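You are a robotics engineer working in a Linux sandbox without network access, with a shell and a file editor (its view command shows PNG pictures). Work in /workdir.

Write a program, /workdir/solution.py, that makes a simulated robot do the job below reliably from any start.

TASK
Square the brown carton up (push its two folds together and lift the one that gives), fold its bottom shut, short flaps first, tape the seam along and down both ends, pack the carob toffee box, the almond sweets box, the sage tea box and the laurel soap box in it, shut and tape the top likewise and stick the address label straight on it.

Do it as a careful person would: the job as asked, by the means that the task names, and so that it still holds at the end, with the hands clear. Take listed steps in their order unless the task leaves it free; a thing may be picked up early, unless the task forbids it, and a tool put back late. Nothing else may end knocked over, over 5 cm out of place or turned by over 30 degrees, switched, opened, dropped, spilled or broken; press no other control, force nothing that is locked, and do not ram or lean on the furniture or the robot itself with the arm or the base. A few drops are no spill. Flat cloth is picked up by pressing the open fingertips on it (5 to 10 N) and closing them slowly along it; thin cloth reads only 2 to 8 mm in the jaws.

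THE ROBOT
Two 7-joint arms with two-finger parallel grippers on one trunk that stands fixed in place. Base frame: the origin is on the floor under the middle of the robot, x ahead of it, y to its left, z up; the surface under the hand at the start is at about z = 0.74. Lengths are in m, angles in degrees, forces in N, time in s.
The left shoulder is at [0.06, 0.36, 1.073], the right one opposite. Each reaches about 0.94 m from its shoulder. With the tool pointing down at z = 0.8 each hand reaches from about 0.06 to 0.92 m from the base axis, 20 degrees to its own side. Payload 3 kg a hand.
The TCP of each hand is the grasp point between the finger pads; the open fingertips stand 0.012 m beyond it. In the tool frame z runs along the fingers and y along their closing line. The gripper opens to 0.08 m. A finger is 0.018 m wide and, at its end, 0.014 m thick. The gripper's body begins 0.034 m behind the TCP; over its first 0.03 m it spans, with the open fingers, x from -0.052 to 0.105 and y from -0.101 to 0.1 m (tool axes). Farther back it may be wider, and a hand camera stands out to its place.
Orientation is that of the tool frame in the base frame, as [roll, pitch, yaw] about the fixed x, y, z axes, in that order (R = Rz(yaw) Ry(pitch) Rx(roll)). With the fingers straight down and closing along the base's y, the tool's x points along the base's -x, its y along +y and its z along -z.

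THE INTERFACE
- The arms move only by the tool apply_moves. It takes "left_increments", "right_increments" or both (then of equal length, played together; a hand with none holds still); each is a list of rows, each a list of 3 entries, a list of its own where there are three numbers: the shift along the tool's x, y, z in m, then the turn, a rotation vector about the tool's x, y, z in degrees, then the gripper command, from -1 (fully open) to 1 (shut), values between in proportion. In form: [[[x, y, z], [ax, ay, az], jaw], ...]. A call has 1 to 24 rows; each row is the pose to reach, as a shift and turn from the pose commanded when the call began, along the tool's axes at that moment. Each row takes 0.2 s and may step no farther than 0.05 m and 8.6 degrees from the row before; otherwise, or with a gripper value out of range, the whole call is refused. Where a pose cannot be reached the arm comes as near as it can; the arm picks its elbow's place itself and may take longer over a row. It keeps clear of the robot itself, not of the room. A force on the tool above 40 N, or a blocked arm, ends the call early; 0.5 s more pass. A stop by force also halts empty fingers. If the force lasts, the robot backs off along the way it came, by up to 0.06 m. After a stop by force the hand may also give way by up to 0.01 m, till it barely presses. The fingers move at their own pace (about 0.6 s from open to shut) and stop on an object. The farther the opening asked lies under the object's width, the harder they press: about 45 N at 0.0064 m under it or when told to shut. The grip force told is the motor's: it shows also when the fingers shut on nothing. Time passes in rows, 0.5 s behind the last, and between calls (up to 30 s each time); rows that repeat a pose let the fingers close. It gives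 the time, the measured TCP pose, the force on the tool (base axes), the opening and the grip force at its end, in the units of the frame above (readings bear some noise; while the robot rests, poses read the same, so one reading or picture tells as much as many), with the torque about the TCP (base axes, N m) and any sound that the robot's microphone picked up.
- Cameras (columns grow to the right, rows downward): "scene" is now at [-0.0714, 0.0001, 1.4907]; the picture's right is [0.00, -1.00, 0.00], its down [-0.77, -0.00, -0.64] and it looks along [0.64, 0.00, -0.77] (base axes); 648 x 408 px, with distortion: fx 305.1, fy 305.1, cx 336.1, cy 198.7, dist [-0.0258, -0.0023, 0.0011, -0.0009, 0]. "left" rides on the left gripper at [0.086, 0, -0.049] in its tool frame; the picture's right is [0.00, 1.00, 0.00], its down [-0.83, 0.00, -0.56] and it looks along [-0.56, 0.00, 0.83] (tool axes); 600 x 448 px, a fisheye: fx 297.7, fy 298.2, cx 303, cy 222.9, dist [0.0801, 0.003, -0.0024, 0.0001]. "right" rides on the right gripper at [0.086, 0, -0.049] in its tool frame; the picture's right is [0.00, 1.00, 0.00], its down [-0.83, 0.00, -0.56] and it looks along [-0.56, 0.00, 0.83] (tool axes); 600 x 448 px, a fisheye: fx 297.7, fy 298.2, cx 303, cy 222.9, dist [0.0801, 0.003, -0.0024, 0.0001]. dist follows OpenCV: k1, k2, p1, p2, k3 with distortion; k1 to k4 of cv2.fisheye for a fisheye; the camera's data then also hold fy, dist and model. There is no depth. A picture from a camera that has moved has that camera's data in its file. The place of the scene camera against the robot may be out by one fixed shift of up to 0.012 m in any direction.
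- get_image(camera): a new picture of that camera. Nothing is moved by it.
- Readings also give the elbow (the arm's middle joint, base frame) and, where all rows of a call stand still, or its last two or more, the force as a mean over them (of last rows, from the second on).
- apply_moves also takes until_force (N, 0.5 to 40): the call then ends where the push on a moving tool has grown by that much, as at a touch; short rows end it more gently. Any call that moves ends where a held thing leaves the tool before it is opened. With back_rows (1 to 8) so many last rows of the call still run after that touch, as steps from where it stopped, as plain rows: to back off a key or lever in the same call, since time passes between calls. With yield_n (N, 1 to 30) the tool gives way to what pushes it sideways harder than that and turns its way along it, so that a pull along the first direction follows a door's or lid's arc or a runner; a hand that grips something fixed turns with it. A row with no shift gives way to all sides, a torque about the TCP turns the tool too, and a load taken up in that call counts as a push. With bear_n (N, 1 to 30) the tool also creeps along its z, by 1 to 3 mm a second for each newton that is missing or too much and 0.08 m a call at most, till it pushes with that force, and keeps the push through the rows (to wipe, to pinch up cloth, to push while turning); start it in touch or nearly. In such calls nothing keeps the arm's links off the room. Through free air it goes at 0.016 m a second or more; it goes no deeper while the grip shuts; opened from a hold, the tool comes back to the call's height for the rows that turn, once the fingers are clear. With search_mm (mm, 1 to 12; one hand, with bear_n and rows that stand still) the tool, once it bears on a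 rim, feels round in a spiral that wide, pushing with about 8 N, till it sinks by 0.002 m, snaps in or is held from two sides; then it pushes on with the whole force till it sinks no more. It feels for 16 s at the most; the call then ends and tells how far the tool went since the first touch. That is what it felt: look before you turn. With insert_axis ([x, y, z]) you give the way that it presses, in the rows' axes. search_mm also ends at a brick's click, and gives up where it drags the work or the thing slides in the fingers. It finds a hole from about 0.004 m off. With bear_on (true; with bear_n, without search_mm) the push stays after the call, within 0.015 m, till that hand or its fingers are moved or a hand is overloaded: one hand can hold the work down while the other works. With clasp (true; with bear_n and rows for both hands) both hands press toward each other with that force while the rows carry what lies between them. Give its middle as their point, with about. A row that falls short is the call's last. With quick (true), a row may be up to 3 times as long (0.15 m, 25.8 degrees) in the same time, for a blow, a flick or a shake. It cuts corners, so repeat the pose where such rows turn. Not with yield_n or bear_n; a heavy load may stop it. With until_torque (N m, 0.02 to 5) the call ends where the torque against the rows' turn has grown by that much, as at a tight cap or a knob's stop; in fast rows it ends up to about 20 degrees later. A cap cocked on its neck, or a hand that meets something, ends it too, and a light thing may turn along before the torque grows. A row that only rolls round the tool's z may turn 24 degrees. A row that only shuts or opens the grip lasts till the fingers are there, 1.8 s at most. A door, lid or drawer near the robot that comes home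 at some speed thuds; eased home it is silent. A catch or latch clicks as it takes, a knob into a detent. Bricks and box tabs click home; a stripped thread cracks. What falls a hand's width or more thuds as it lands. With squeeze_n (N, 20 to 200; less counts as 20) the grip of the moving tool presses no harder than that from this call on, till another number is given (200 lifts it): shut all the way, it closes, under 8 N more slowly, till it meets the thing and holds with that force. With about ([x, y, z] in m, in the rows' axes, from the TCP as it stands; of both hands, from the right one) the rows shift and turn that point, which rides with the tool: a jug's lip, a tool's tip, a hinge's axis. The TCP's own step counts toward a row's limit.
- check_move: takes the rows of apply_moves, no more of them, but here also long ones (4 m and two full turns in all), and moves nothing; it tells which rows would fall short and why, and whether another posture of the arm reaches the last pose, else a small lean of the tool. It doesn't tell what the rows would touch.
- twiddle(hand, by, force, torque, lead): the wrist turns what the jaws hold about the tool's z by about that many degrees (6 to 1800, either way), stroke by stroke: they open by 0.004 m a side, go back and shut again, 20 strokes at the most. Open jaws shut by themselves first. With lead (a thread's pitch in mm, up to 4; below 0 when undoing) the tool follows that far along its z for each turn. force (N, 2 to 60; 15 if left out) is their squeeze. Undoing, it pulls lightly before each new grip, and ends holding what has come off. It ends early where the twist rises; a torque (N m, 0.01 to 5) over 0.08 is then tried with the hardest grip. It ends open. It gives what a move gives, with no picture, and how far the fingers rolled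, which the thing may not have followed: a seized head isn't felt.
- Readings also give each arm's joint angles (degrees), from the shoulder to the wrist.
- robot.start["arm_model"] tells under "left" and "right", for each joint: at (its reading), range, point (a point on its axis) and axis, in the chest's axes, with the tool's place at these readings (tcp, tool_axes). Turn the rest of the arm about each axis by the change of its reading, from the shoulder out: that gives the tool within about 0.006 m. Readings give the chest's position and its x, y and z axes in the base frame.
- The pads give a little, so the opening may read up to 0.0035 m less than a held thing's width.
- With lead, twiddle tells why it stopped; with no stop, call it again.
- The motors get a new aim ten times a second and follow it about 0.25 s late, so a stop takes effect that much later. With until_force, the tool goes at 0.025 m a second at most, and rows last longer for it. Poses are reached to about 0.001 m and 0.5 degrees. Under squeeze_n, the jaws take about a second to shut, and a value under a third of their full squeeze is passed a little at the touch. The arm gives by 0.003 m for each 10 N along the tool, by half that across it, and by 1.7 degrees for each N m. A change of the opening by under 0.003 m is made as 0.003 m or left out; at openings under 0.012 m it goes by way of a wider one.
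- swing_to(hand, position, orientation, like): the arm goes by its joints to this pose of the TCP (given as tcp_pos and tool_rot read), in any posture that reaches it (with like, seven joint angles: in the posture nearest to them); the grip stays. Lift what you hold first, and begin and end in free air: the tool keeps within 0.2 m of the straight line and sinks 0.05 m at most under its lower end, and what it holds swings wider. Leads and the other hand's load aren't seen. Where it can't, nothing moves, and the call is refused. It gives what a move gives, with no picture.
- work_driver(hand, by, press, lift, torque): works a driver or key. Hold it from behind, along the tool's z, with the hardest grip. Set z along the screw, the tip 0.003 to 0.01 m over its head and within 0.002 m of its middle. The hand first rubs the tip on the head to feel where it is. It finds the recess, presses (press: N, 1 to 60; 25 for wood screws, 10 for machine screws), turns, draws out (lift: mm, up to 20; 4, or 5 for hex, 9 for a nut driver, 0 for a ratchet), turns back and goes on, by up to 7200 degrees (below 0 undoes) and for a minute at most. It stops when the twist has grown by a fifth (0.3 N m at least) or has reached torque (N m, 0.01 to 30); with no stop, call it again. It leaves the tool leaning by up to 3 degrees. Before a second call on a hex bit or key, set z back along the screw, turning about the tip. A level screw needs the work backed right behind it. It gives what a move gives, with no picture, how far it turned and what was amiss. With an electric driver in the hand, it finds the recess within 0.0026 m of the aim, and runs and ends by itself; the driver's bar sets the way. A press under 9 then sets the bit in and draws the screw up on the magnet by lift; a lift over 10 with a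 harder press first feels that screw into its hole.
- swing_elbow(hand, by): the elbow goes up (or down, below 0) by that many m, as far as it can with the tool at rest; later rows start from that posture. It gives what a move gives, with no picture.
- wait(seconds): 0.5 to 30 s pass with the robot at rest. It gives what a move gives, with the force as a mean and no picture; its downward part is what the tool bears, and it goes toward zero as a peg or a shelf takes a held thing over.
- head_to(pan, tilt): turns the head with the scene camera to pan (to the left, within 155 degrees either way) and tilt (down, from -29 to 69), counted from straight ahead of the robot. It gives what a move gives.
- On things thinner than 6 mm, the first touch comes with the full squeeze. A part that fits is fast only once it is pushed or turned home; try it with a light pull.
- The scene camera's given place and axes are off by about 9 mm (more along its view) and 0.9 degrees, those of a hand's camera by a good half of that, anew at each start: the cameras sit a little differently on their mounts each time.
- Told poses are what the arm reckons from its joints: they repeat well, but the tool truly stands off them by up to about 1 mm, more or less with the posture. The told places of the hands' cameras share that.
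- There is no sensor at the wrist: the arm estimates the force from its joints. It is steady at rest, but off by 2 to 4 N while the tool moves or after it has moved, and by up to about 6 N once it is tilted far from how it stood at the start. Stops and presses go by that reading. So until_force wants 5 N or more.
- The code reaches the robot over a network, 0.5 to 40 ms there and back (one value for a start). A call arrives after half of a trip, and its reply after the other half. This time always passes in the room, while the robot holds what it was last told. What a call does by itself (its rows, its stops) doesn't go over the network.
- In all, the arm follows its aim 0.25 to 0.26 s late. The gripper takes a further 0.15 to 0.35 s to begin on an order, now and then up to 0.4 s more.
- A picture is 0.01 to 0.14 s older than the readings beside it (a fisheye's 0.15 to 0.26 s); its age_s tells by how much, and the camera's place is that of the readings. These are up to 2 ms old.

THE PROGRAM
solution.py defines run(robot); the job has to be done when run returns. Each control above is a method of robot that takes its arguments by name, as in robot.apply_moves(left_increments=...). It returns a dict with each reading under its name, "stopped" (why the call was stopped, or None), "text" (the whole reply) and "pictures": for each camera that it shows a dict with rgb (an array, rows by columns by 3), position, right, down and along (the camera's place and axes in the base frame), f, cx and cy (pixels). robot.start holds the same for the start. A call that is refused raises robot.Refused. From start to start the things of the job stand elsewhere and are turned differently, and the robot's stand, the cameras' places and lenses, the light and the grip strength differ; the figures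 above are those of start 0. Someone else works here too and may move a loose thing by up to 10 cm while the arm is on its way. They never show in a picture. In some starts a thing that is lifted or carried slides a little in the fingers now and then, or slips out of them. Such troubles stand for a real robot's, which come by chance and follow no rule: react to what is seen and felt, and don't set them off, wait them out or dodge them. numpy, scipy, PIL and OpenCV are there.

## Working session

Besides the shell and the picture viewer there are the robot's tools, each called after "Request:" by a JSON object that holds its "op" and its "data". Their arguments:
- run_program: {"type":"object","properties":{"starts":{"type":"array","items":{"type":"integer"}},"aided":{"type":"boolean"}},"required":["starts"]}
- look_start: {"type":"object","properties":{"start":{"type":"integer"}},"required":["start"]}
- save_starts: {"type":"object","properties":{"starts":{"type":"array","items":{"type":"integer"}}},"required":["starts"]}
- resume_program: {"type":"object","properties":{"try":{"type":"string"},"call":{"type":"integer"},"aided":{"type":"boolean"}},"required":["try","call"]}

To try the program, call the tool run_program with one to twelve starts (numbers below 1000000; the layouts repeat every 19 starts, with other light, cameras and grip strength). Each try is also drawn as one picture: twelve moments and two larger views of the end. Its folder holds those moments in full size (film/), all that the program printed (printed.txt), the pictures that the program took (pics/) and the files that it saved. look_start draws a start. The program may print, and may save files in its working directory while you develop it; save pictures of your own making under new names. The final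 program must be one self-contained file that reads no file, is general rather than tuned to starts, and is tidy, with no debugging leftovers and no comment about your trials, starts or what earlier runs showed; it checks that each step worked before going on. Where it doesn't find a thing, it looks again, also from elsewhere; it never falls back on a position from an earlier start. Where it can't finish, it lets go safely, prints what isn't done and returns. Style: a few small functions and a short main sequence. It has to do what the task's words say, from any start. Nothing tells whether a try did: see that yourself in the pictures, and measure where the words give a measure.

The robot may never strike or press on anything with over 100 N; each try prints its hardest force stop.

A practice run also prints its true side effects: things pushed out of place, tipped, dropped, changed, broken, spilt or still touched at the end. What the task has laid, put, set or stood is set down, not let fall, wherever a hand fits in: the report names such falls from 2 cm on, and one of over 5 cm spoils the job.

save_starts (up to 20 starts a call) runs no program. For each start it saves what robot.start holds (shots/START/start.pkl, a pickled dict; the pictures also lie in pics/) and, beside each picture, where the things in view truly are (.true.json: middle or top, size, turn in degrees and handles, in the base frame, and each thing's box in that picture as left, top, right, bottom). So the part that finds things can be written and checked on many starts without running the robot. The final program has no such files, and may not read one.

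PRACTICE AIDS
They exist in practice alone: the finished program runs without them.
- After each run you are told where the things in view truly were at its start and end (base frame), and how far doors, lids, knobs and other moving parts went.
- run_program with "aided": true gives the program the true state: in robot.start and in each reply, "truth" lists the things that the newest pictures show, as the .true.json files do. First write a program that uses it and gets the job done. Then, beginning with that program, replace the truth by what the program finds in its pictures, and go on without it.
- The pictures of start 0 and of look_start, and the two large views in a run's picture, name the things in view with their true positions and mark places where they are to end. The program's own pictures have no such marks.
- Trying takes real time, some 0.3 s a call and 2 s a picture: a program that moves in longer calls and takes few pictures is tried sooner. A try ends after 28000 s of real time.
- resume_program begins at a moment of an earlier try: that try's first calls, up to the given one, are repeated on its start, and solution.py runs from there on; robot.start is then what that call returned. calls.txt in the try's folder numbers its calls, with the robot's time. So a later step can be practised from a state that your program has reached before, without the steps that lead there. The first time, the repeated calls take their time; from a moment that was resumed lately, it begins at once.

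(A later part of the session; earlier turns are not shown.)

```bash
cd /workdir && cat src/layout.py src/scene.py
```

```text
def at_level(F, z):
    return hovering(F, z - F[2, 3])


def blocks_of(name, T):
    """Blocks (pose and half sizes) that wrap a thing."""
    if name in BOXES:
        parts = [([0, 0, -BOXES[name][2] / 2], np.array(BOXES[name]) / 2)]
    elif name == "label":
        parts = [([0.026, 0, -0.0375], [0.06, 0.06, 0.0375]), ([0, 0, 0], [0.057, 0.038, 0.001])]
    elif name == "tape gun":
        parts = [([0.037, 0.009, 0], [0.05, 0.05, 0.029]), ([0.115, -0.035, 0], [0.04, 0.027, 0.029]), ([-0.08, -0.017, 0], [0.06, 0.012, 0.018])]
    else:
        return [(T @ pose([0.068, 0, 0.133], turn(Y, 27)), np.array([0.003, 0.21, 0.15]))]
    return [(T @ pose(middle), np.array(half)) for middle, half in parts]


def block_around(F, solids):
    corners = placed(np.linalg.inv(F), solids.reshape(-1, 3))
    return F @ pose((corners.max(0) + corners.min(0)) / 2), np.ptp(corners, axis=0) / 2


def thinned(balls):
    return balls[np.unique(np.round(balls / 0.015), axis=0, return_index=True)[1]]


def swept(steps, load=HAND_BALLS):
    """Balls that wrap the hands and wrists all along a course; the load is the right hand's."""
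    balls = []
    for hand in HANDS:
        path = [step[hand] for step in steps if hand in step]
        poses = np.array([T for A, B in zip(path[:1] + path, path) for T in leg(A, B, 1 + int(gap(A, B)[0] / 0.02))]).reshape(-1, 4, 4)
        balls.append(carried(np.vstack([WRIST_BALLS, load if hand == "right" else HAND_BALLS]), poses[:, :3, 3], poses[:, :3, :3]).reshape(-1, 4))
    return thinned(np.vstack(balls))


def crust(shapes):
    """Small balls all over the panels of some shapes of the carton."""
    solids = np.concatenate(shapes)
    shares = np.stack(np.meshgrid(np.linspace(0, 1, 9), [0.5], np.linspace(0, 1, 4)), -1).reshape(-1, 3)
    points = (solids[:, :1] + shares @ (solids[:, [4, 2, 1]] - solids[:, :1])).reshape(-1, 3)
    return thinned(np.column_stack([points, np.full(len(points), 0.004)]))


def moved(balls, F):
    return np.column_stack([placed(F, balls[:, :3]), balls[:, 3]])


def standing_up(F, square=80):
    middle = F @ pose(0.075 * np.cos(np.radians(square)) * X)
    return [both(rolling_over, at_level(middle, 0.819), at_level(F, ON_FLAPS + 0.002), 0.104, lean) for lean in (20, 10, 35)]


def turning_over(C, W, quarter):
    """Courses for the first or second quarter of turning the carton over, which take it from one frame to another."""
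    hold, lever, edge = [([0.05, 0, ON_FLAPS - 0.005], [0.152, 0, 0.117], 0.087), ([0.032, 0, ON_END + 0.04], [0.081, 0, 0.144], 0.104)][quarter]
    return [both(tipping, at_level(C, 0) @ pose(hold), W @ pose(edge * X), lever, lean) for lean in (45, 35, 55)]


def opening_courses(F, W):
    return [opening(F), overbending(F, 24), standing_up(F)[0], both(carrying, at_level(F, BOTTOM_RIM), at_level(W, BOTTOM_RIM))]


def closing_courses(W):
    rims = [at_level(W, z) for z in (BOTTOM_RIM, TOP_RIM)]
    return [turning_over(W, W, 0)[0], turning_over(W @ pose(-0.035 * X), W, 1)[0]] + [steps for C in rims for steps in (both(splaying, C), both(short_folding, C, 0.014), long_folding(C))] + [both(creasing, rims[0])]


def taping_courses(W, lean):
    return [sum(taping(at_level(W, z), lean).values(), []) for z in (BOTTOM_RIM, TOP_RIM)]


def opening_zone():
    """The room that hands and carton take up while it is squared up and stood on end, about its lowest wall."""
    F = level(0, 0, TABLE, 0)
    shapes = [lying(0, 0, 0, a) for a in range(2, 135, 12)] + [panels(pose(0.88 * Z, turn(X, a)), 90) for a in range(0, 91, 15)]
    return np.vstack([crust(shapes + [panels(pose(ON_FLAPS * Z), 90)]), swept(sum(opening_courses(F, F)[:3], []))])


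def closing_zone():
    """The room that hands and carton take up while it is shut, turned over and packed, about its middle."""
    W = level(0, 0, TABLE, 0)
    shapes = [panels(pose(z * Z), 90, (a, 0, a, 0), lower) for z, lower in ((ON_FLAPS, 0), (ON_BOTTOM, 90)) for a in (-100, -50)]
    shapes += [panels(pose([s, 0, z], turn(Y, a)), 90, (90,) * 4) for s, z, a in ((0.02, 0.9, -45), (-0.035, ON_END, -90), (-0.02, 0.87, -135))]
    return np.vstack([crust(shapes), *map(swept, closing_courses(W))])


def taping_zone(lean):
    return np.vstack([swept(steps, gun_balls()) for steps in taping_courses(level(0, 0, TABLE, 0), lean)])


def flat_zone(route):
    """The room that the flat carton takes up along a route."""
    poses = route[:1] + [F for A, B in zip(route, route[1:]) for F in leg(A, B, 6)]
    rim = np.array([[x, y, 0.008, 0.004] for x in np.linspace(-0.1, 0.25, 15) for y in np.linspace(-0.12, 0.12, 11) if abs(y) > 0.11 or abs(x - 0.075) > 0.17])
    return np.array([moved(rim, F) for F in poses])


def room_for(zone, F, blocks):
    """The least distance between some blocks and a zone that is given about a frame on the table."""
    back = np.linalg.inv(at_level(F, 0))
    return float(clearance(zone, [(back @ place, half) for place, half in blocks]))


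def footing(table, F, length, width):
    """How far the corners of a rectangle about a frame are inside the table's edge."""
    return min(inside(table, p) for p in placed(F, (CORNERS[::2] - 0.5) * [length, width, 0]))


def first_workable(options, worth, works, what):
    """The best of some options that passes a costly test."""
    ranked = sorted(((worth(option), k) for k, option in enumerate(options)), reverse=True)
    for value, k in ranked[:40]:
        if works(options[k]):
            return options[k]
    raise Failed(f"there is no room to {what}")


def reachable(arms, courses, load=HAND_BALLS):
    """Whether the arms could follow all of some courses once the boxes are out of the way."""
    before, arms.links["right"].load = arms.links["right"].load, load
    able = all(arms.plan(steps, ("carton", *BOXES), 0.1)[0] > 0 for steps in courses)
    arms.links["right"].load = before
    return able


def fixtures(arms):
    return blocks_without(arms, "carton", *BOXES)


def blocks_without(arms, *names):
    return [block for name, blocks in arms.blocks.items() if name not in names for block in blocks]


def choose_bench(arms, table, places, wanted):
    """Where on the table the carton is shut, packed and labelled, and how much of the wanted lean the tape gun can have there."""
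    zone, fixed = closing_zone(), fixtures(arms)
    zones = {lean: taping_zone(lean) for lean in np.linspace(wanted, 0, 1 + int(np.ceil(-wanted / 11)))}
    visits = [swept(peeling(places["label"], LABEL_GRIPS[0])), swept(taking_gun(places["tape gun"]))]

    def worth(option):
        W, lean, room = option
        x, y = W[:2, 3]
        awkward = 0.1 * abs(x - 0.46) + 0.3 * max(0, 0.4 - x) + 0.03 * abs(y + 0.17) + 0.3 * max(0, abs(y + 0.17) - 0.08)
        return min(room, room_for(zones[lean], W, fixed)) - awkward - 4e-4 * abs(bearing(W[:, 0]) + 145 + 280 * (x - 0.46)) - 0.001 * lean

    def room_at(W):
        carton = [(hovering(W, 0.06), np.array([LONG, WIDE, 0.06]))]
        return min(0.03, room_for(zone, W, fixed), footing(table, W, 0.2, 0.15) + 0.01, *(clearance(balls, carton) for balls in visits))

    def works(option):
        W, lean, _ = option
        return (reachable(arms, closing_courses(W)) and reachable(arms, taping_courses(W, lean), gun_balls())
                and any(reachable(arms, [sticking(F, grip)]) for F in label_spots(W) for grip in LABEL_GRIPS))

    benches = [level(x, y, TABLE, 211 - 280 * (x - 0.46) + askew) for x in np.arange(0.32, 0.53, 0.02) for y in np.arange(-0.3, 0, 0.02) for askew in (-6, 0, 6, 12)]
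    options = [(W, lean, room) for W, room in zip(benches, map(room_at, benches)) for lean in zones]
    return first_workable(options, worth, works, "shut the carton")[:2]


def choose_opening(arms, table, flat, bench):
    """Where the carton is squared up: where it lies, if that will do."""
    zone, fixed = opening_zone(), fixtures(arms)

    def worth(F):
        x, y = F[:2, 3]
        cramped = 0.1 * max(0, 0.46 - x) + 0.3 * max(0, 0.41 - x) + 0.2 * max(0, y + 0.1) + 3e-4 * abs(bearing(F[:, 0]) + 85)
        room = min(0.018, room_for(zone, F, fixed), footing(table, F, 0.2, 0.15) + 0.01)
        return room - cramped - 0.02 * gap(F, bench)[0] - 0.02 * gap(F, flat)[0] + 0.004 * (F is flat)

    options = [flat] + [level(x, y, TABLE, yaw) for x in np.arange(0.32, 0.57, 0.02) for y in np.arange(-0.34, 0, 0.015) for yaw in (-78, -85, -92)]
    return first_workable(options, worth, lambda F: reachable(arms, opening_courses(F, bench)), "square the carton up")


def drags(F, G):
    return [both(dragging, F, G, askew) for askew in (0, 25, -25)]


def choose_route(arms, table, flat, goal):
    """The poses through which the flat carton is dragged to a goal."""
    fixed = fixtures(arms)

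    def through(*stops):
        return [flat] + [F for A, B in zip(stops, stops[1:]) for F in leg(A, B, 1 + int(gap(A, B)[1] / 65))]

    def worth(route):
        room = np.minimum(clearance(flat_zone(route), fixed), 0.02)
        borne = min(0.1, *(inside(table, placed(F, 0.075 * X)) for F in route[1:]))
        return room[2:].min() + room.mean() + borne - sum(0.004 + 0.03 * gap(A, B)[0] for A, B in zip(route, route[1:]))

    def works(route):
        return all(any(reachable(arms, [steps]) for steps in drags(F, G)) for F, G in zip(route, route[1:]))

    aside = [(x, y, 0) for x in np.arange(-0.12, 0.13, 0.03) for y in np.arange(-0.12, 0.13, 0.03)]
    vias = [shifted(blend(flat, goal, share), shift) for share in (0, 0.33, 0.67, 1) for shift in aside]
    return first_workable([through(flat, goal)] + [through(flat, via, goal) for via in vias], worth, works, "drag the carton")


def needed_room(route, bench):
    """Balls over the part of the table that has to be free of boxes."""
    slide = [panels(at_level(F, ON_FLAPS), 90) for F in leg(route[-1], bench, 5)]
    strokes = [swept(steps) for F, G in zip(route, route[1:]) for steps in drags(F, G)]
    balls = np.vstack([moved(opening_zone(), at_level(route[-1], 0)), moved(closing_zone(), at_level(bench, 0)), crust(slide), *strokes, *flat_zone(route)[1:]])
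    return balls[balls[:, 2] - balls[:, 3] < TABLE + 0.06]


def parking_spots(arms, table, name, needed, bench):
    """Free places for a box, with room for the fingers around it, the handiest first."""
    others = blocks_without(arms, name)
    spots = [level(x, y, TABLE + BOXES[name][2], 0) for x in np.arange(0.2, 0.8, 0.02) for y in np.arange(-0.1, 0.6, 0.02)]
    spots = [B for B in spots if inside(table, B[:2, 3]) > 0.06 and clearance(needed, blocks_of(name, B)) > 0.03]
    spots = [B for B in spots if clearance(moved(np.array([[0, 0, 0, 0.07], [0, 0.08, 0.07, 0.05], [0, -0.08, 0.07, 0.05]]), B), others) > 0.01]
    return sorted(spots, key=lambda B: gap(B, shifted(bench, 0.4 * Y))[0] + 3 * max(0, 0.37 - np.hypot(*(B[:2, 3] - arms.links["left"].points[1, :2]))))


def grip_room(others, B):
    """How much room the hand has to take a box from above."""
    return max(float(clearance(swept(grasping("left", G, 0.078)), others)) for G in box_grips(B))


def choose_nudge(arms, table, name, B):
    """The shift that frees a box that stands too near something, and the turns of the hand that fit in there."""
    others = blocks_without(arms, name)
    body = crust([[(CORNERS[:, [0, 2, 1]] - [0.5, 0.5, 1]) * BOXES[name]]])

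    def worth(shift):
        passing = min(float(clearance(moved(body, shifted(B, share * shift)), others)) for share in (0.3, 0.6, 1))
        return min(0.02, grip_room(others, shifted(B, shift))) + min(0.01, passing) + min(0.06, inside(table, B[:3, 3] + shift)) - 0.05 * np.linalg.norm(shift)

    shift = max((r * turn(Z, a)[:, 0] for r in (0.03, 0.05, 0.08) for a in range(0, 360, 20)), key=worth)
    return shift, sorted(range(0, 360, 20), key=lambda yaw: -clearance(swept(nudging("left", B, shift, yaw)), others))[:4]


HOME = both(lambda hand: way(hand, FAST, pose([0.48, -SIDE[hand] * 0.46, 1.16], aim(-Z, -X))))
AHEAD = (-5, 52)
SPREAD = [0.03, 0.03, 8, 10, 15, 15, 15, 15]


def alike(T, other):
    """Of a level pose and the same turned half round, the one that is more like another."""
    return T if T[:3, 0] @ other[:3, 0] > 0 else T @ level(0, 0, 0, 180)


class Scene:
    """What the cameras have shown of the table and the things on it."""

    def __init__(self, arms):
        self.arms, self.places, self.homes, self.gaze = arms, {}, {}, None
        self.mounts = {camera: np.eye(4) for camera in CAMERAS}
        self.table = self.bench = self.lean = self.needed = self.carton = self.states = self.shape = self.angles = None
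        self.held = self.holder = self.grip = None

    def view(self, camera, gaze=AHEAD):
        robot = self.arms.robot
        if camera == "scene" and gaze != self.gaze:
            robot.head_to(pan=gaze[0], tilt=gaze[1])
            robot.wait(seconds=0.5)
            self.gaze = gaze
        return View(robot.get_image(camera=camera)["pictures"][camera], camera, self.mounts[camera])

    def views_around(self):
        """Views of the table, each from somewhere else."""
        yield self.view("scene")
        self.arms.ready(HOME)
        for gaze in (AHEAD, (20, 50), (-30, 50), (-5, 65)):
            yield self.view("scene", gaze)
        for hand, x, y in (("left", 0.42, 0.15), ("left", 0.62, 0.2), ("right", 0.45, -0.2), ("right", 0.45, -0.5)):
            steps = way(hand, FAST, pose([x, y, 1.1], aim(-Z, -X)))
            if self.arms.plan(steps)[0] > 0:
                self.arms.ready(steps)
                yield self.view(hand)

    def seek(self, name, finder, *views):
        for view in chain(views, self.views_around()):
            found = finder(view)
            if found is not None:
                return found
        raise Failed(f"the {name} is nowhere to be seen")

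    def note(self, name, T):
        self.places[name] = alike(T, self.places.get(name, T)) if name in BOXES else T
        self.arms.blocks[name] = blocks_of(name, T)

    def find(self, name, *views):
        self.note(name, self.seek(name, FINDERS[name], *views))

    def survey(self):
        self.arms.ready(HOME)
        view = self.view("scene")
        self.table = self.seek("table", find_table, view)
        leaflet = find_leaflet(view, self.table)
        if leaflet is not None:
            self.note("leaflet", leaflet)
        for name in FINDERS:
            self.find(name, view)
        self.expect(self.seek("carton", lambda view: find_flat([view]), view), (lying, [2]))

    def calibrate(self):
        """Each hand looks at the boxes from four sides."""
        middle, views = np.mean([self.places[name][:3, 3] for name in BOXES], 0), [self.view("scene")]
        for hand in HANDS:
            inward = bearing(self.arms.links[hand].points[1] - middle)
            for roll, height in ((45, 1.06), (-15, 0.94), (-75, 1.06), (-135, 0.94), (-45, 1.0)):
                steps = way(hand, FAST, pose([*middle[:2], height], aim(-Z, turn(Z, inward - SIDE[hand] * roll)[:, 0])))
                if self.arms.plan(steps)[0] > 0:
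                    self.arms.ready(steps)
                    views.append(self.view(hand))
            self.arms.ready(HOME)
        self.mounts = camera_mounts(views, self.places)

    def expect(self, F, *states):
        """Takes note of where the carton is and of the states (shape and angles) that it may be in, the likeliest first."""
        self.carton, self.states, (self.shape, self.angles) = at_level(F, TABLE), states, states[0]
        self.arms.blocks["carton"] = [block_around(F, shape(*F[:2, 3], bearing(F[:, 0]), *angles)) for shape, angles in states]

    def best_fit(self, views, places):
        fits = [(shape, *fit_carton(views, shape, np.r_[place, angles], SPREAD[:3 + len(angles)]), 0.04 * (k > 0))
                for place in places for k, (shape, angles) in enumerate(self.states)]
        return max(fits, key=lambda found: found[2] - found[3])[:3]

    def carton_view(self, camera):
        """A view without the bits of outline that belong to other things or to the table's edge."""
        view = self.view(camera)
        others = np.array([placed(place, (2 * CORNERS - 1) * half) for place, half in blocks_without(self.arms, "carton")])
        on_table = np.array([inside(self.table, point) > 0.02 for point in view.at_height(view.card, TABLE)], bool)
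        view.card = view.card[on_table & (silhouette_misses(others, view.pose, view.card) > 4)]
        return view

    def look(self):
        """Measures the carton with all cameras; it, or a box, may have been moved."""
        place = np.r_[self.carton[:2, 3], bearing(self.carton[:, 0])]
        for _ in range(2):
            views = [self.carton_view(camera) for camera in CAMERAS if (camera, self.held) != ("right", "tape gun")]
            for name in set(BOXES) & set(self.arms.blocks):
                B = find_box(views[-1], name)
                if B is not None and not close(B, self.places[name], 0.025, 360):
                    self.note(name, B)
            shape, values, share = self.best_fit(views, [place])
            if share < 0.6:
                rough = self.best_fit(views[-1:], [place + [x, y, 0] for x in (-0.07, 0, 0.07) for y in (-0.07, 0, 0.07)])[1]
                shape, values, share = self.best_fit(views, [rough[:3]])
            if share >= 0.6:
                return self.expect(level(*values[:2], TABLE, values[2]), (shape, values[3:]))
            self.arms.withdraw()
        raise Failed("the carton does not look as it should")

    def hold(self, name=None, hand=None, grip=None):
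        """Takes note of what a hand holds and of its pose on that, or of the hands' being empty."""
        self.held, self.holder, self.grip = name, hand, grip
        self.arms.blocks.pop(name, None)
        self.arms.links["right"].load, self.arms.top_pace = (gun_balls(grip), EASY) if name == "tape gun" else (HAND_BALLS, FAST)

    def look_at_grip(self):
        if self.held == "tape gun":
            grip = find_grip(self.view("right"), self.arms.at("right"))
            check(grip is not None and close(grip, GRIP, 0.01, 10), "the tape gun has slid in the hand")
            self.hold("tape gun", "right", grip)
        elif self.held == "address label":
            grip = find_label_grip(self.view("right"), self.arms.at("left"), self.grip)
            if grip is not None:
                self.grip = grip
            elif find_label(self.view("scene")) is not None:
                self.hold()
                raise Failed("the label has stayed on its feeder")

    def approach(self, courses, touched, look):
        """Takes the hands to the start of a course and looks from there; tells which course it is."""
        for _ in range(4):
            chosen = self.arms.ready(*courses(), touched=touched)
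            look(starts(courses()[chosen]))
            if self.arms.poised(courses()[chosen], touched):
                return chosen
        raise Failed(f"the hands do not get to the {touched[0]}")

    def at_carton(self, courses):
        chosen = self.approach(courses, ["carton"], lambda hands: (self.look_at_grip(), self.look()))
        return courses()[chosen]

    def at_thing(self, name, courses):
        return self.approach(courses, [name, "carton"], lambda hands: self.find(name, *map(self.view, hands)))
```

```bash
cd /workdir && cat src/dev.py src/devrun.py tmp/lib.py tmp/b5.py tmp/b4.py tmp/x5.py; cat tmp/cl.sh; ls runs | tail -30
```

```text
# ---------------- dev helpers ----------------
import pickle, time
np.set_printoptions(precision=4, suppress=True, linewidth=200)
import builtins
LOG = open('log.txt', 'w')
def print(*a, **k):
    builtins.print(*a, **k, file=LOG); LOG.flush()
class Spy:
    def __init__(s, robot):
        s.r = robot; s.start = robot.start; s.Refused = robot.Refused; s.n = 0; s.truth = {}; s.log = []; s.verbose = True
        s.take(robot.start)
        s.first = robot.start if 'arm_model' in robot.start else MODEL
    def take(s, o):
        s.fresh = {t['name'].replace('brown carton ', ''): t for t in o.get('truth', [])}
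        s.truth.update(s.fresh)
    def __getattr__(s, name):
        def call(**k):
            try: o = getattr(s.r, name)(**k)
            except s.Refused as e: print('  REFUSED', str(e)[:330]); raise
            s.n += 1; s.take(o)
            s.log.append((s.n, name, {a: b for a, b in o.items() if a not in ('pictures', 'text')}))
            if s.verbose and 't' in o:
                hs = [h for h in HANDS if h + '_increments' in k or k.get('hand') == h] or HANDS
                f = lambda v, d=3: '[' + ' '.join(f'{x:.{d}f}' for x in v) + ']'
                extra = [l for l in o['text'].split('\n') if not l.startswith(('t:', 'left_', 'right_', 'chest', 'head', 'left joints', 'right joints', 'stops so far'))]
                extra = [l[:130] for l in extra]
                print(f"#{s.n} {o['t']:.0f}s {name[:5]}", *[f"{h[0].upper()}{f(o[h+'_tcp_pos'])} F{f(o[h+'_force'],1)} w{o[h+'_gripper_width']*1000:.0f}" + (f" q{f(o[h+'_joint angles'],0)}" if s.verbose > 1 else '') for h in hs], s.angles(), *extra)
            elif s.verbose and name == 'get_image':
                print(f"#{s.n} pic {k['camera']}", s.angles())
            return o
        return call
    def angles(s):
        return ' '.join(''.join(w[0] for w in n.split()[:2]) + f"{t['now']:.1f}" for n, t in sorted(s.fresh.items()) if 'now' in t)
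    def show(s, *names):
        for n, t in s.fresh.items():
            if any(m in n for m in names): print('   ', {a: b for a, b in t.items() if a != 'box'})
    def save(s):
        pickle.dump(s.log, open('log.pkl', 'wb'))

def run(robot):
    spy = Spy(robot)
    try:
        main(spy)
    except Exception:
        import traceback; print(traceback.format_exc()); builtins.print(traceback.format_exc()[-600:])
    spy.save()
    print('END', spy.n)

CAM = np.array([[0, 1, 0], [-.8266, 0, -.5628], [-.5628, 0, .8266]]).T
def eye_pose(cam, target, right):
    cam = np.array(cam, float); al = unit(np.array(target) - cam)
    r = unit(np.array(right, float) - al * np.dot(right, al)); R = np.array([r, np.cross(al, r), al]).T @ CAM.T
    u, _, vt = np.linalg.svd(R); R = u @ vt
    return pose(cam - R @ np.array([.086, 0, -.049]), R)

MODEL={'arm_model': {'left': {'at': [6.88, 0.76, 2.13, 116.18, -0.03, 63.05, 9.04], 'range': [[-164.0, 164.0], [-99.0, 99.0], [-164.0, 164.0], [6.0, 174.0], [-164.0, 164.0], [-33.0, 179.0], [-209.0, 119.0]], 'point': [[0.06, 0.36, 0.0], [0.06, 0.36, 0.0], [0.0642, 0.3595, 0.316], [0.1456, 0.3466, 0.3149], [0.5207, 0.287, 0.2144], [0.5207, 0.287, 0.2144], [0.6076, 0.2732, 0.1075]], 'axis': [[0.0, 0.0, -1.0], [0.1198, 0.9928, 0.0], [-0.0132, 0.0016, -0.9999], [0.1567, 0.9876, -0.0005], [-0.8804, 0.1399, 0.4531], [0.157, 0.9876, 0.0], [-0.0002, 0.0001, 1.0]], 'slides': [False, False, False, False, False, False, False], 'tcp': [0.6076, 0.2732, 0.0075], 'tool_axes': [[-1.0, -0.0002, -0.0002], [-0.0002, 1.0, -0.0001], [0.0002, -0.0001, -1.0]]}, 'right': {'at': [10.23, -3.97, 4.94, 135.65, 0.46, 48.3, 14.88], 'range': [[-164.0, 164.0], [-99.0, 99.0], [-164.0, 164.0], [6.0, 174.0], [-164.0, 164.0], [-33.0, 179.0], [-209.0, 119.0]], 'point': [[0.06, -0.36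, 0.0], [0.06, -0.36, 0.0], [0.0385, -0.3639, 0.3152], [0.1179, -0.3423, 0.3209], [0.4479, -0.2542, 0.1271], [0.4479, -0.2542, 0.1271], [0.533, -0.2316, 0.0201]], 'axis': [[0.0, 0.0, 1.0], [-0.1775, 0.9841, 0.0], [-0.0682, -0.0123, 0.9976], [-0.2614, 0.9652, -0.006], [0.7218, 0.1913, -0.6652], [-0.2563, 0.9666, 0.0], [0.0001, 0.0, -1.0]], 'slides': [False, False, False, False, False, False, False], 'tcp': [0.533, -0.2316, -0.0799], 'tool_axes': [[-1.0, 0.0005, -0.0001], [0.0005, 1.0, 0.0], [0.0001, 0.0, -1.0]]}}, 'chest position': [-0.0001, 0.0001, 1.073], 'chest axes': [[1.0, 0.0004, 0.0], [-0.0004, 1.0, 0.0], [0.0, 0.0, 1.0]]}

# ---------------- dev run ----------------
import base64, traceback
def _mm(v): return '[' + ' '.join('%.0f' % (1000 * x) for x in v) + ']'
def _f(T): return '(%.3f,%.3f,%.0f)' % (*T[:2, 3], bearing(T[:, 0]))
def _wrap(cls, name, after):
    old = getattr(cls, name) if isinstance(cls, type) else cls[name]
    def new(*a, **k):
        t0 = time.process_time(); out = old(*a, **k); after(out, time.process_time() - t0, *a, **k); return out
    setattr(cls, name, new) if isinstance(cls, type) else cls.__setitem__(name, new)
SPY = None; LAST = {}
def _note(out, dt, s, name, T):
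    t = SPY.fresh.get({'label': 'address label', 'tape gun': 'red tape gun'}.get(name, name)); e = ''
    if t and name != 'leaflet': e = 'err%s %.1f' % (_mm(T[:2, 3] - t['centre'][:2]), (bearing(T[:, 0]) - t['yaw'] - 90 * (name == 'label') + 90) % 180 - 90)
    print('  note', name[:6], _f(T), e)
def _true_carton(s):
    t = SPY.truth.get('brown carton')
    if not t: return ''
    c = np.array(t['centre']); loc = (c - s.carton[:3, 3]) @ s.carton[:3, :3]
    if s.shape is not lying: loc[1] -= np.sign(loc[1]) * .077
    return 'err%s yaw%.1f tilt%s' % (_mm(loc[:2]), (t['yaw'] - bearing(s.carton[:, 0]) + 90) % 180 - 90, t['tilt']) + ' ' + ' '.join(''.join(w[0] for w in n.split()[:2]) + '%.0f' % v['now'] for n, v in sorted(SPY.truth.items()) if 'now' in v and (abs(v['now']) > 2.5) and n not in ('back wall', 'right wall'))
def _look(out, dt, s, *o): print('  look', [n for n, v in SHAPES.items() if v is s.shape][0], _f(s.carton), np.round(s.angles).astype(int), 'sh%.2f' % LAST['share'], _true_carton(s), '%.0fs' % dt)
def _fit(out, dt, *a): LAST['share'] = out[1]; LAST.setdefault('all', []).append(round(float(out[1]), 2))
def _ready(out, dt, s, *c, **k): print('  ready', out, '/', len(c), LAST.get('plans', [])[-len(c):][out], '%.0fs' % dt); LAST['plans'] = []
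def _plan(out, dt, s, *a, **k): LAST.setdefault('plans', []).append('%.2f %s' % (out[0], ''.join(h[0] + str(min(int(kind), 2)) for h, kind, q in out[1])))
def _enter(out, dt, s, hand, T, kind, q):
    if kind > 1 or not out:
        last = [o for n, name, o in SPY.log if name == 'swing_to']
        print('  enter', hand, out, 'dq', (last[-1][hand + '_joint angles'] - q).round().astype(int) if out else '', q.round().astype(int))
_wrap(Arms, 'poised', lambda out, *a: out or print('  NOT POISED', LAST.get('plans', [])[-1:]))
_wrap(Scene, 'note', _note); _wrap(Scene, 'look', _look); _wrap(globals(), 'fit_carton', _fit); _wrap(Arms, 'ready', _ready); _wrap(Arms, 'plan', _plan); _wrap(Arms, 'enter', _enter)
_wrap(Arms, 'withdraw', lambda *a: print('  WITHDRAW', LAST.get('plans', [])[-8:], LAST.get('all', [])[-3:]))
_wrap(globals(), 'choose_bench', lambda out, dt, *a: print('  bench', _f(out[0]), 'lean %.0f of %.0f' % (out[1], a[-1]), '%.0fs' % dt))
for _n in ('choose_opening',): _wrap(globals(), _n, lambda out, dt, *a, n=_n: print(' ', n, _f(out), '%.0fs' % dt))
_wrap(globals(), 'choose_route', lambda out, dt, *a: print('  route', *map(_f, out), '%.0fs' % dt))
_wrap(globals(), 'camera_mounts', lambda out, dt, *a: print('  mounts', *[_mm(T[:3, 3]) + str(Rotation.from_matrix(T[:3, :3]).as_rotvec(degrees=True).round(1)) for T in out.values()]))
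def _grip(out, dt, view, T):
    t = SPY.fresh.get('red tape gun'); f = lambda c, h: '%s ry%.0f' % (_mm(c), np.degrees(np.arctan2((c - h)[2], (h - c)[0])))
    print('  grip', None if out is None else f(*placed(np.linalg.inv(out), [[0, 0, 0], [-.093, -.017, 0]])), 'true', t and f(*placed(np.linalg.inv(T), [t['centre'], t['handles'][0]])))
_wrap(globals(), 'find_grip', _grip)
_wrap(Strip, 'push', lambda out, dt, s, n: print('  push %.1f' % out, _mm(placed(np.linalg.inv(s.C), s.roller())), 'C', _mm(s.C[:3, 3])))
_wrap(globals(), 'let_go', lambda *a: print('  LET GO done'))
_init = Failed.__init__
def _failed(s, *a):
    _init(s, *a); print('  FAILED', str(a[0])[:150], *['%s:%d' % (f.name, f.lineno) for f in traceback.extract_stack()[:-1] if f.name not in ('new', 'check') and f.filename.endswith('solution.py')][-5:], LAST.get('plans', [])[-4:], LAST.get('all', [])[-4:]); TROUBLES.append(str(a[0])[:60])
Failed.__init__ = _failed; TROUBLES = []
SHAPES = {'lying': lying, 'bottom': BOTTOM_UP, 'top': TOP_UP, 'end': on_end}
def _state(scene, k):
    a = scene.arms
    d = {n: v for n, v in scene.__dict__.items() if n not in ('arms', 'shape', 'states')}
    return dict(k=k, scene=d, shape=[n for n, v in SHAPES.items() if v is scene.shape], blocks=a.blocks, opening=a.opening, aimed=a.aimed, first={n: SPY.first[n] for n in ('arm_model', 'chest position', 'chest axes')})
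def run(robot):
    global SPY
    SPY = spy = Spy(robot); first = 0; now = robot.wait(seconds=0.5)['t'] if RESUME else 0; state = pickle.loads(base64.b64decode(min(RESUME, key=lambda r: abs(r[0] + 0.6 - now))[1])) if RESUME else None; spy.n += bool(RESUME)
    if state: spy.first = state['first']
    spy.start = spy.first; arms = Arms(spy); scene = Scene(arms); result = 'DONE'
    if state:
        scene.__dict__.update(state['scene']); scene.shape = SHAPES[state['shape'][0]]; arms.blocks, arms.opening, first = state['blocks'], state['opening'], state['k']; scene.states = [(scene.shape, scene.angles)]; scene.hold(scene.held, scene.holder, scene.grip)
    try:
        for k, step in list(enumerate(STEPS))[first:STOP]:
            print('STEP', k, step.__name__, 'call', spy.n, 't', arms.reading['t']); pickle.dump(dict(_state(scene, k), call=spy.n), open('state%02d.pkl' % k, 'wb'))
            result = 'in ' + step.__name__; insist(step, scene); result = 'DONE'
        if STOP: pickle.dump(dict(_state(scene, STOP), call=spy.n), open('state%02d.pkl' % STOP, 'wb'))
        arms.withdraw()
    except Exception as e:
        print(*['%s:%d' % (f.name, f.lineno) for f in traceback.extract_tb(e.__traceback__) if f.name != 'new']); print(LAST.get('plans', [])[-8:], LAST.get('all', [])[-5:]); result += ' ' + repr(e)
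        for c in CAMERAS: spy.get_image(camera=c)
    spy.save(); print('END', spy.n, result); builtins.print(result[:100], TROUBLES)
import json,glob,pickle,sys,os
exec(open('/workdir/src/motion.py').read()); exec(open('/workdir/src/reach.py').read()); exec(open('/workdir/src/camera.py').read()); exec(open('/workdir/src/arms.py').read())
np.set_printoptions(precision=4,suppress=True,linewidth=180)
def shot(png):
    d=json.load(open(png[:-4]+'.json')); d['rgb']=cv2.imread(png)[:,:,::-1].copy(); return d
def view(png): return View(shot(png),png[:-4].split('_')[-1])
def ortho(v,o,ex,ey,xr,yr,res=.0005,grid=.02):
    xs=np.arange(xr[0],xr[1],res); ys=np.arange(yr[1],yr[0],-res)
    P=np.asarray(o)+xs[None,:,None]*np.asarray(ex)+ys[:,None,None]*np.asarray(ey)
    im=cv2.remap(v.rgb,v.pixels(P),None,cv2.INTER_LINEAR).astype(np.uint8)[:,:,::-1].copy()
    if grid:
        ov=im.copy()
        for g in np.arange(np.ceil(xr[0]/grid),xr[1]/grid):
            c=int(round((g*grid-xr[0])/res)); cv2.line(ov,(c,0),(c,im.shape[0]),(255,255,0),1); cv2.putText(im,'%d'%round(g*grid*1000),(c+2,10),0,.35,(0,255,255),1);cv2.putText(ov,'%d'%round(g*grid*1000),(c+2,10),0,.35,(0,255,255),1)
        for g in np.arange(np.ceil(yr[0]/grid),yr[1]/grid):
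            c=int(round((yr[1]-g*grid)/res)); cv2.line(ov,(0,c),(im.shape[1],c),(255,255,0),1); cv2.putText(im,'%d'%round(g*grid*1000),(2,c-2),0,.35,(0,255,255),1);cv2.putText(ov,'%d'%round(g*grid*1000),(2,c-2),0,.35,(0,255,255),1)
        im=cv2.addWeighted(im,.75,ov,.25,0)
    return im
def lastrun(): return sorted(glob.glob('/workdir/runs/*'))[-1]
def runpics(d=None,pat=''): return [f for f in sorted(glob.glob((d or lastrun())+'/pics/*'+pat+'.png')) if '/000_' not in f]
exec(open('/workdir/src/strokes.py').read())

S0=pickle.load(open('/workdir/shots/2/start.pkl','rb'))
class Dry:
    def __init__(s): s.start=S0
    def wait(s,**k): return dict(S0)
def dry(ql=None,qr=None):
    a=Arms(Dry())
    for h,q in (('left',ql),('right',qr)):
        if q is not None:
            a.reading[h+'_joint angles']=list(q); p,R=a.links[h].forward(np.array(q,float)[None])[:2]; a.aimed[h]=pose(p[0],R[0])
    return a
def leaflet(x,y,yaw=0): return (pose([x,y,.74],turn(Z,yaw))@pose([.068,0,.133],turn(Y,27)),np.array([.003,.21,.15]))
def from_run(run,n):
    log=pickle.load(open(glob.glob('/workdir/runs/%03d_*'%run)[0]+'/log.pkl','rb')); o=[l for l in log if l[0]<=n and 't' in l[2]][-1][2]
    return dry(o['left_joint angles'],o['right_joint angles'])
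def trace(a,h,steps,q=None):
    L=a.links[h]; q=(a.joints(h) if q is None else np.array(q,float))[None]
    p,R=L.forward(q)[:2]; last=pose(p[0],R[0])
    for st in steps:
        if h in st:
            t,m=L.follow(q,[last,st[h]],[]); q=t[:,-1]; last=st[h]; print(h,last[:3,3].round(3),q[0].round(),m.round(2))
exec(open('/workdir/src/sight.py').read()); exec(open('/workdir/src/layout.py').read())
def truth(n):
    T={}
    for c in ('scene','left','right'):
        t=json.load(open(f'/workdir/shots/{n}/pics/000_{c}.true.json')); t=t if isinstance(t,list) else t.get('things',t); T.update({x['name']:x for x in t})
    return T
def err(P,t,off=0,mod=360):
    if P is None: return 'NONE'
    if t is None: return '?%.2f,%.2f,%d'%(*P[:2,3],bearing(P[:,0]))
    return '%d,%d,%d'%(*np.round((P[:2,3]-t['centre'][:2])*1000),round((bearing(P[:,0])-t['yaw']-off+mod/2)%mod-mod/2))
def parts(L,q,path,blocks=()):
    out=[]; k=0
    for k,(A,B) in enumerate(zip(path,path[1:])):
        d,an=gap(A,B); c=int(np.ceil(max(d/.03,an/6)))
        for i in range(c):
            b=q; q,miss=L.toward(q,blend(A,B,(i+1)/c),3); bl=L.balls(q); arm,hand=bl[:,:13],bl[:,13:]
            out.append((k+1,np.column_stack([(np.minimum(q-L.limits[0],L.limits[1]-q)-1)/15,1-miss/.002,clearance(arm,ROOM+list(blocks))/.04,clearance(hand,list(blocks))/.02,apart(arm[:,:5],hand)/.03,2-np.abs(q-b).max(1)/18]),q))
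    return out
NM=['j1','j2','j3','j4','j5','j6','j7','miss','room','hand','self','jump']
def why(L,path,blocks=(),count=400):
    q=L.postures(path[0],count)
    if not len(q): return -9,'none'
    o=parts(L,q,path,blocks); M=np.array([x[1] for x in o]); best=M.min((0,2)).argmax(); m=M[:,best]; t,c=np.unravel_index(m.argmin(),m.shape)
    return max(m.min(),-9),'%s@%d'%(NM[c],o[t][0])
def duo(a,steps,blocks=(),count=300):
    """best joint mark ignoring the approach, with the reason"""
    res={}
    for h,L in a.links.items():
        path=[[s[h] for s in steps if h in s][0]]
        for s in steps: path.append(s.get(h,path[-1]))
        q=L.postures(path[0],count)
        if not len(q): return -9,h[0]+':none'
        tr,m=L.follow(q,path,list(blocks)); k=np.argsort(-m)[:20]
        if m.max()<0: w=why(L,path,blocks,count); return w[0],h[0]+':'+w[1]
        res[h]=(L.balls(tr[k]),m[k],tr[k],path)
    l,r=res['left'],res['right']; D=apart(l[0][:,None],r[0][None]); B=(D.min(-1)+.01)/.04
    M=np.minimum(np.minimum.outer(l[1],r[1]),B); i,j=np.unravel_index(M.argmax(),M.shape)
    if B[i,j]<=M[i,j]:
        t=D[i,j].argmin(); d=np.linalg.norm(l[0][i,t,:,None,:3]-r[0][j,t,None,:,:3],axis=-1)-l[0][i,t,:,None,3]-r[0][j,t,None,:,3]
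        return M[i,j],'b@%d:%d-%d'%(t,*np.unravel_index(d.argmin(),d.shape))
    h,k=('left',i) if l[1][i]<r[1][j] else ('right',j)
    o=parts(a.links[h],res[h][2][k,:1],res[h][3],blocks); Mm=np.array([x[1][0] for x in o]); t,c=np.unravel_index(Mm.argmin(),Mm.shape)
    return M[i,j],'%s:%s@%d'%(h[0],NM[c],o[t][0])
def restore(run,k,call=None):
    st=pickle.load(open(f'/workdir/runs/{run}/state{k:02d}.pkl','rb')); log=pickle.load(open(f'/workdir/runs/{run}/log.pkl','rb'))
    o=[l for l in log if l[0]<=(call or st['call']) and 't' in l[2]][-1][2]
    class D:
        start=st['first']
        def wait(s,**k): return dict(o)
    a=Arms(D()); a.blocks=st['blocks']; return a,st['scene']
def blame(a,steps,touched=('carton',)):
    for name,bl in a.blocks.items():
        if name not in touched:
            c=float(clearance(swept(steps),bl))
            if c<.03: print('  near',name,round(c,3))
    print('  duo',duo(a,steps,blocks_without(a,*touched)))
def pics(run):
    d='/workdir/runs/'+run; log=pickle.load(open(d+'/log.pkl','rb')); ns=[l[0] for l in log if l[1]=='get_image']; return dict(zip(ns,runpics(d)[-len(ns):]))
exec(open('tmp/lib.py').read())
import re
def wall(run,lo=0,hi=9999):
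    log={n:(name,o) for n,name,o in pickle.load(open(f'runs/{run}/log.pkl','rb'))}; L=open(f'runs/{run}/log.txt').read().split('\n'); n=0; rest=None
    for l in L:
        m=re.match(r'#(\d+) ',l)
        if m: n=int(m[1])
        if l.startswith('  look'): yaw=float(re.search(r'\(.*,.*,(-?\d+)\)',l)[1]); R=turn(Z,yaw)
        if not lo<=n<=hi: continue
        if m and 'apply' in l and ' R[' in l and 'right_force' in log[n][1]:
            o=log[n][1]; T=pose(o['right_tcp_pos'],Rotation.from_euler('xyz',o['right_tool_rot'],degrees=True).as_matrix()); t=[t for t in o.get('truth',[]) if t['name']=='red tape gun']; s=''
            if t: c,h=placed(np.linalg.inv(T),[t[0]['centre'],t[0]['handles'][0]]); s='pry%.1f ry%.0f'%(np.degrees(np.arctan2((c-h)[1],(h-c)[0]))-10.4,np.degrees(np.arctan2((c-h)[2],(h-c)[0])))
            print('\n',n,(np.array(o['right_force'])@R).round(1),'Tn %.2f'%(np.array(o['right_torque'])@R)[1],'w%.1f f%.0f'%(o['right_gripper_width']*1000,o['right_gripper_force']),s,o.get('heard',''),end='')
        if l.startswith('  push'): print(l.split(' C')[0],end='')
if __name__=='__main__': wall(sys.argv[1],*map(int,sys.argv[2:]))
exec(open('tmp/lib.py').read())
def gun(run,a=0,b=9999):
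    for n,name,o in pickle.load(open(f'runs/{run}/log.pkl','rb')):
        t=[t for t in o.get('truth',[]) if t['name']=='red tape gun']
        if a<=n<=b and 't' in o and .012<o['right_gripper_width']<.03 and o['right_gripper_force']>10:
            T=pose(o['right_tcp_pos'],Rotation.from_euler('xyz',o['right_tool_rot'],degrees=True).as_matrix()); s=''
            if t: c,h=placed(np.linalg.inv(T),[t[0]['centre'],t[0]['handles'][0]]); s='%s ry%.0f'%((c*1000).round(),np.degrees(np.arctan2((c-h)[2],(h-c)[0])))
            print(n,round(o['t']),name[:5],np.round(o['right_tcp_pos'],2),np.round(o['right_tool_rot']),'w%.1f f%.0f'%(o['right_gripper_width']*1000,o['right_gripper_force']),s)
if __name__=='__main__': gun(sys.argv[1],*map(int,sys.argv[2:]))
def look_at_grip(self):
    if self.held == "tape gun": find_grip(self.view("right"), self.arms.at("right"))
Scene.look_at_grip = look_at_grip
_tape = tape
def tape(scene):
    scene.lean = max(scene.lean, -11); _tape(scene)
STEPS[7] = tape
#!/bin/bash
# clean log lines
sed -E 's/ (bb|fb|lb|rb|bw|rw|[bflr]t)-?[0-9.]+//g; s/ apply//; s/0\.([0-9]{3})/.\1/g' | grep -vE '^#[0-9]+ (pic|[0-9]+s (wait|head_))' | cut -c1-${1:-170}
065_start8
066_start3
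067_start0
067_start10
067_start13
067_start2
067_start3
067_start4
067_start5
067_start7
068_start5
069_start5
070_start5
071_start5
072_start5
073_start5
074_start5
075_start1
075_start11
075_start12
075_start14
075_start15
075_start16
075_start17
075_start18
075_start3
075_start6
075_start8
075_start9
076_start17
```

```bash
cd /workdir && ls runs/076_start17 runs/076_start17/film; python3 tmp/b5.py 076_start17 0 75 | cut -c1-150 | tail -42; cat tmp/lay.py
```

```text
runs/076_start17:
calls.txt
film
film.png
log.pkl
log.txt
pics
printed.txt
solution.py
state07.pkl

runs/076_start17/film:
00_0s.png
01_37s.png
02_60s.png
03_130s.png
04_189s.png
05_270s.png
06_340s.png
07_454s.png
08_609s.png
09_757s.png
10_803s.png
11_855s.png
exec(open('tmp/lib.py').read())
import time
L=pickle.load(open('tmp/lay.pkl','rb'))
def home():
    a=dry()
    for h in HANDS:
        q,m=a.links[h].toward(a.joints(h)[None],pose([.48,-SIDE[h]*.46,1.16],aim(-Z,-X)),20); a.reading[h+'_joint angles']=list(q[0]); p,R=a.links[h].forward(q)[:2]; a.aimed[h]=pose(p[0],R[0])
    return a
def f(T): return '(%.2f,%.2f,%d)'%(*T[:2,3],round(bearing(T[:,0])))
_fw=first_workable
def first_workable(options,worth,works,what):
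    n=[0]
    def w(o): n[0]+=1; return works(o)
    try: return _fw(options,worth,w,what)
    finally: print('[%d]'%n[0],end='')
if __name__=='__main__':
  lean=float(sys.argv[1]); cz,oz=closing_zone(),opening_zone()
  for n in map(int,sys.argv[2:]):
    l=L[n]; a=home(); th=l['things']; a.blocks={k:blocks_of(k,T) for k,T in th.items()}; t0=time.time(); print(n,end=' ')
    try:
        W,ln=choose_bench(a,l['table'],th,lean); print('W',f(W),'lean',ln,int(1000*room_for(cz,W,fixtures(a))),int(1000*room_for(taping_zone(ln),W,fixtures(a))),end=' ')
        O=choose_opening(a,l['table'],l['flat'],W); print('O',f(O),int(1000*room_for(oz,O,fixtures(a))),'from',f(l['flat']),end=' ')
        pickle.dump((W,O),open(f'tmp/WO{n}.pkl','wb'))
    except Failed as e: print(e,end=' ')
    print('%.0fs'%(time.time()-t0),flush=True)Traceback (most recent call last):
  File "/workdir/tmp/b5.py", line 15, in <module>
    if __name__=='__main__': wall(sys.argv[1],*map(int,sys.argv[2:]))
                             ~~~~^^^^^^^^^^^^^^^^^^^^^^^^^^^^^^^^^^^^
  File "/workdir/tmp/b5.py", line 13, in wall
    print('\n',n,(np.array(o['right_force'])@R).round(1),'Tn %.2f'%(np.array(o['right_torque'])@R)[1],'w%.1f f%.0f'%(o['right_gripper_width']*1000,o['right_gripper_force']),s,o.get('heard',''),end='')
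                                             ^
UnboundLocalError: cannot access local variable 'R' where it is not associated with a value
```

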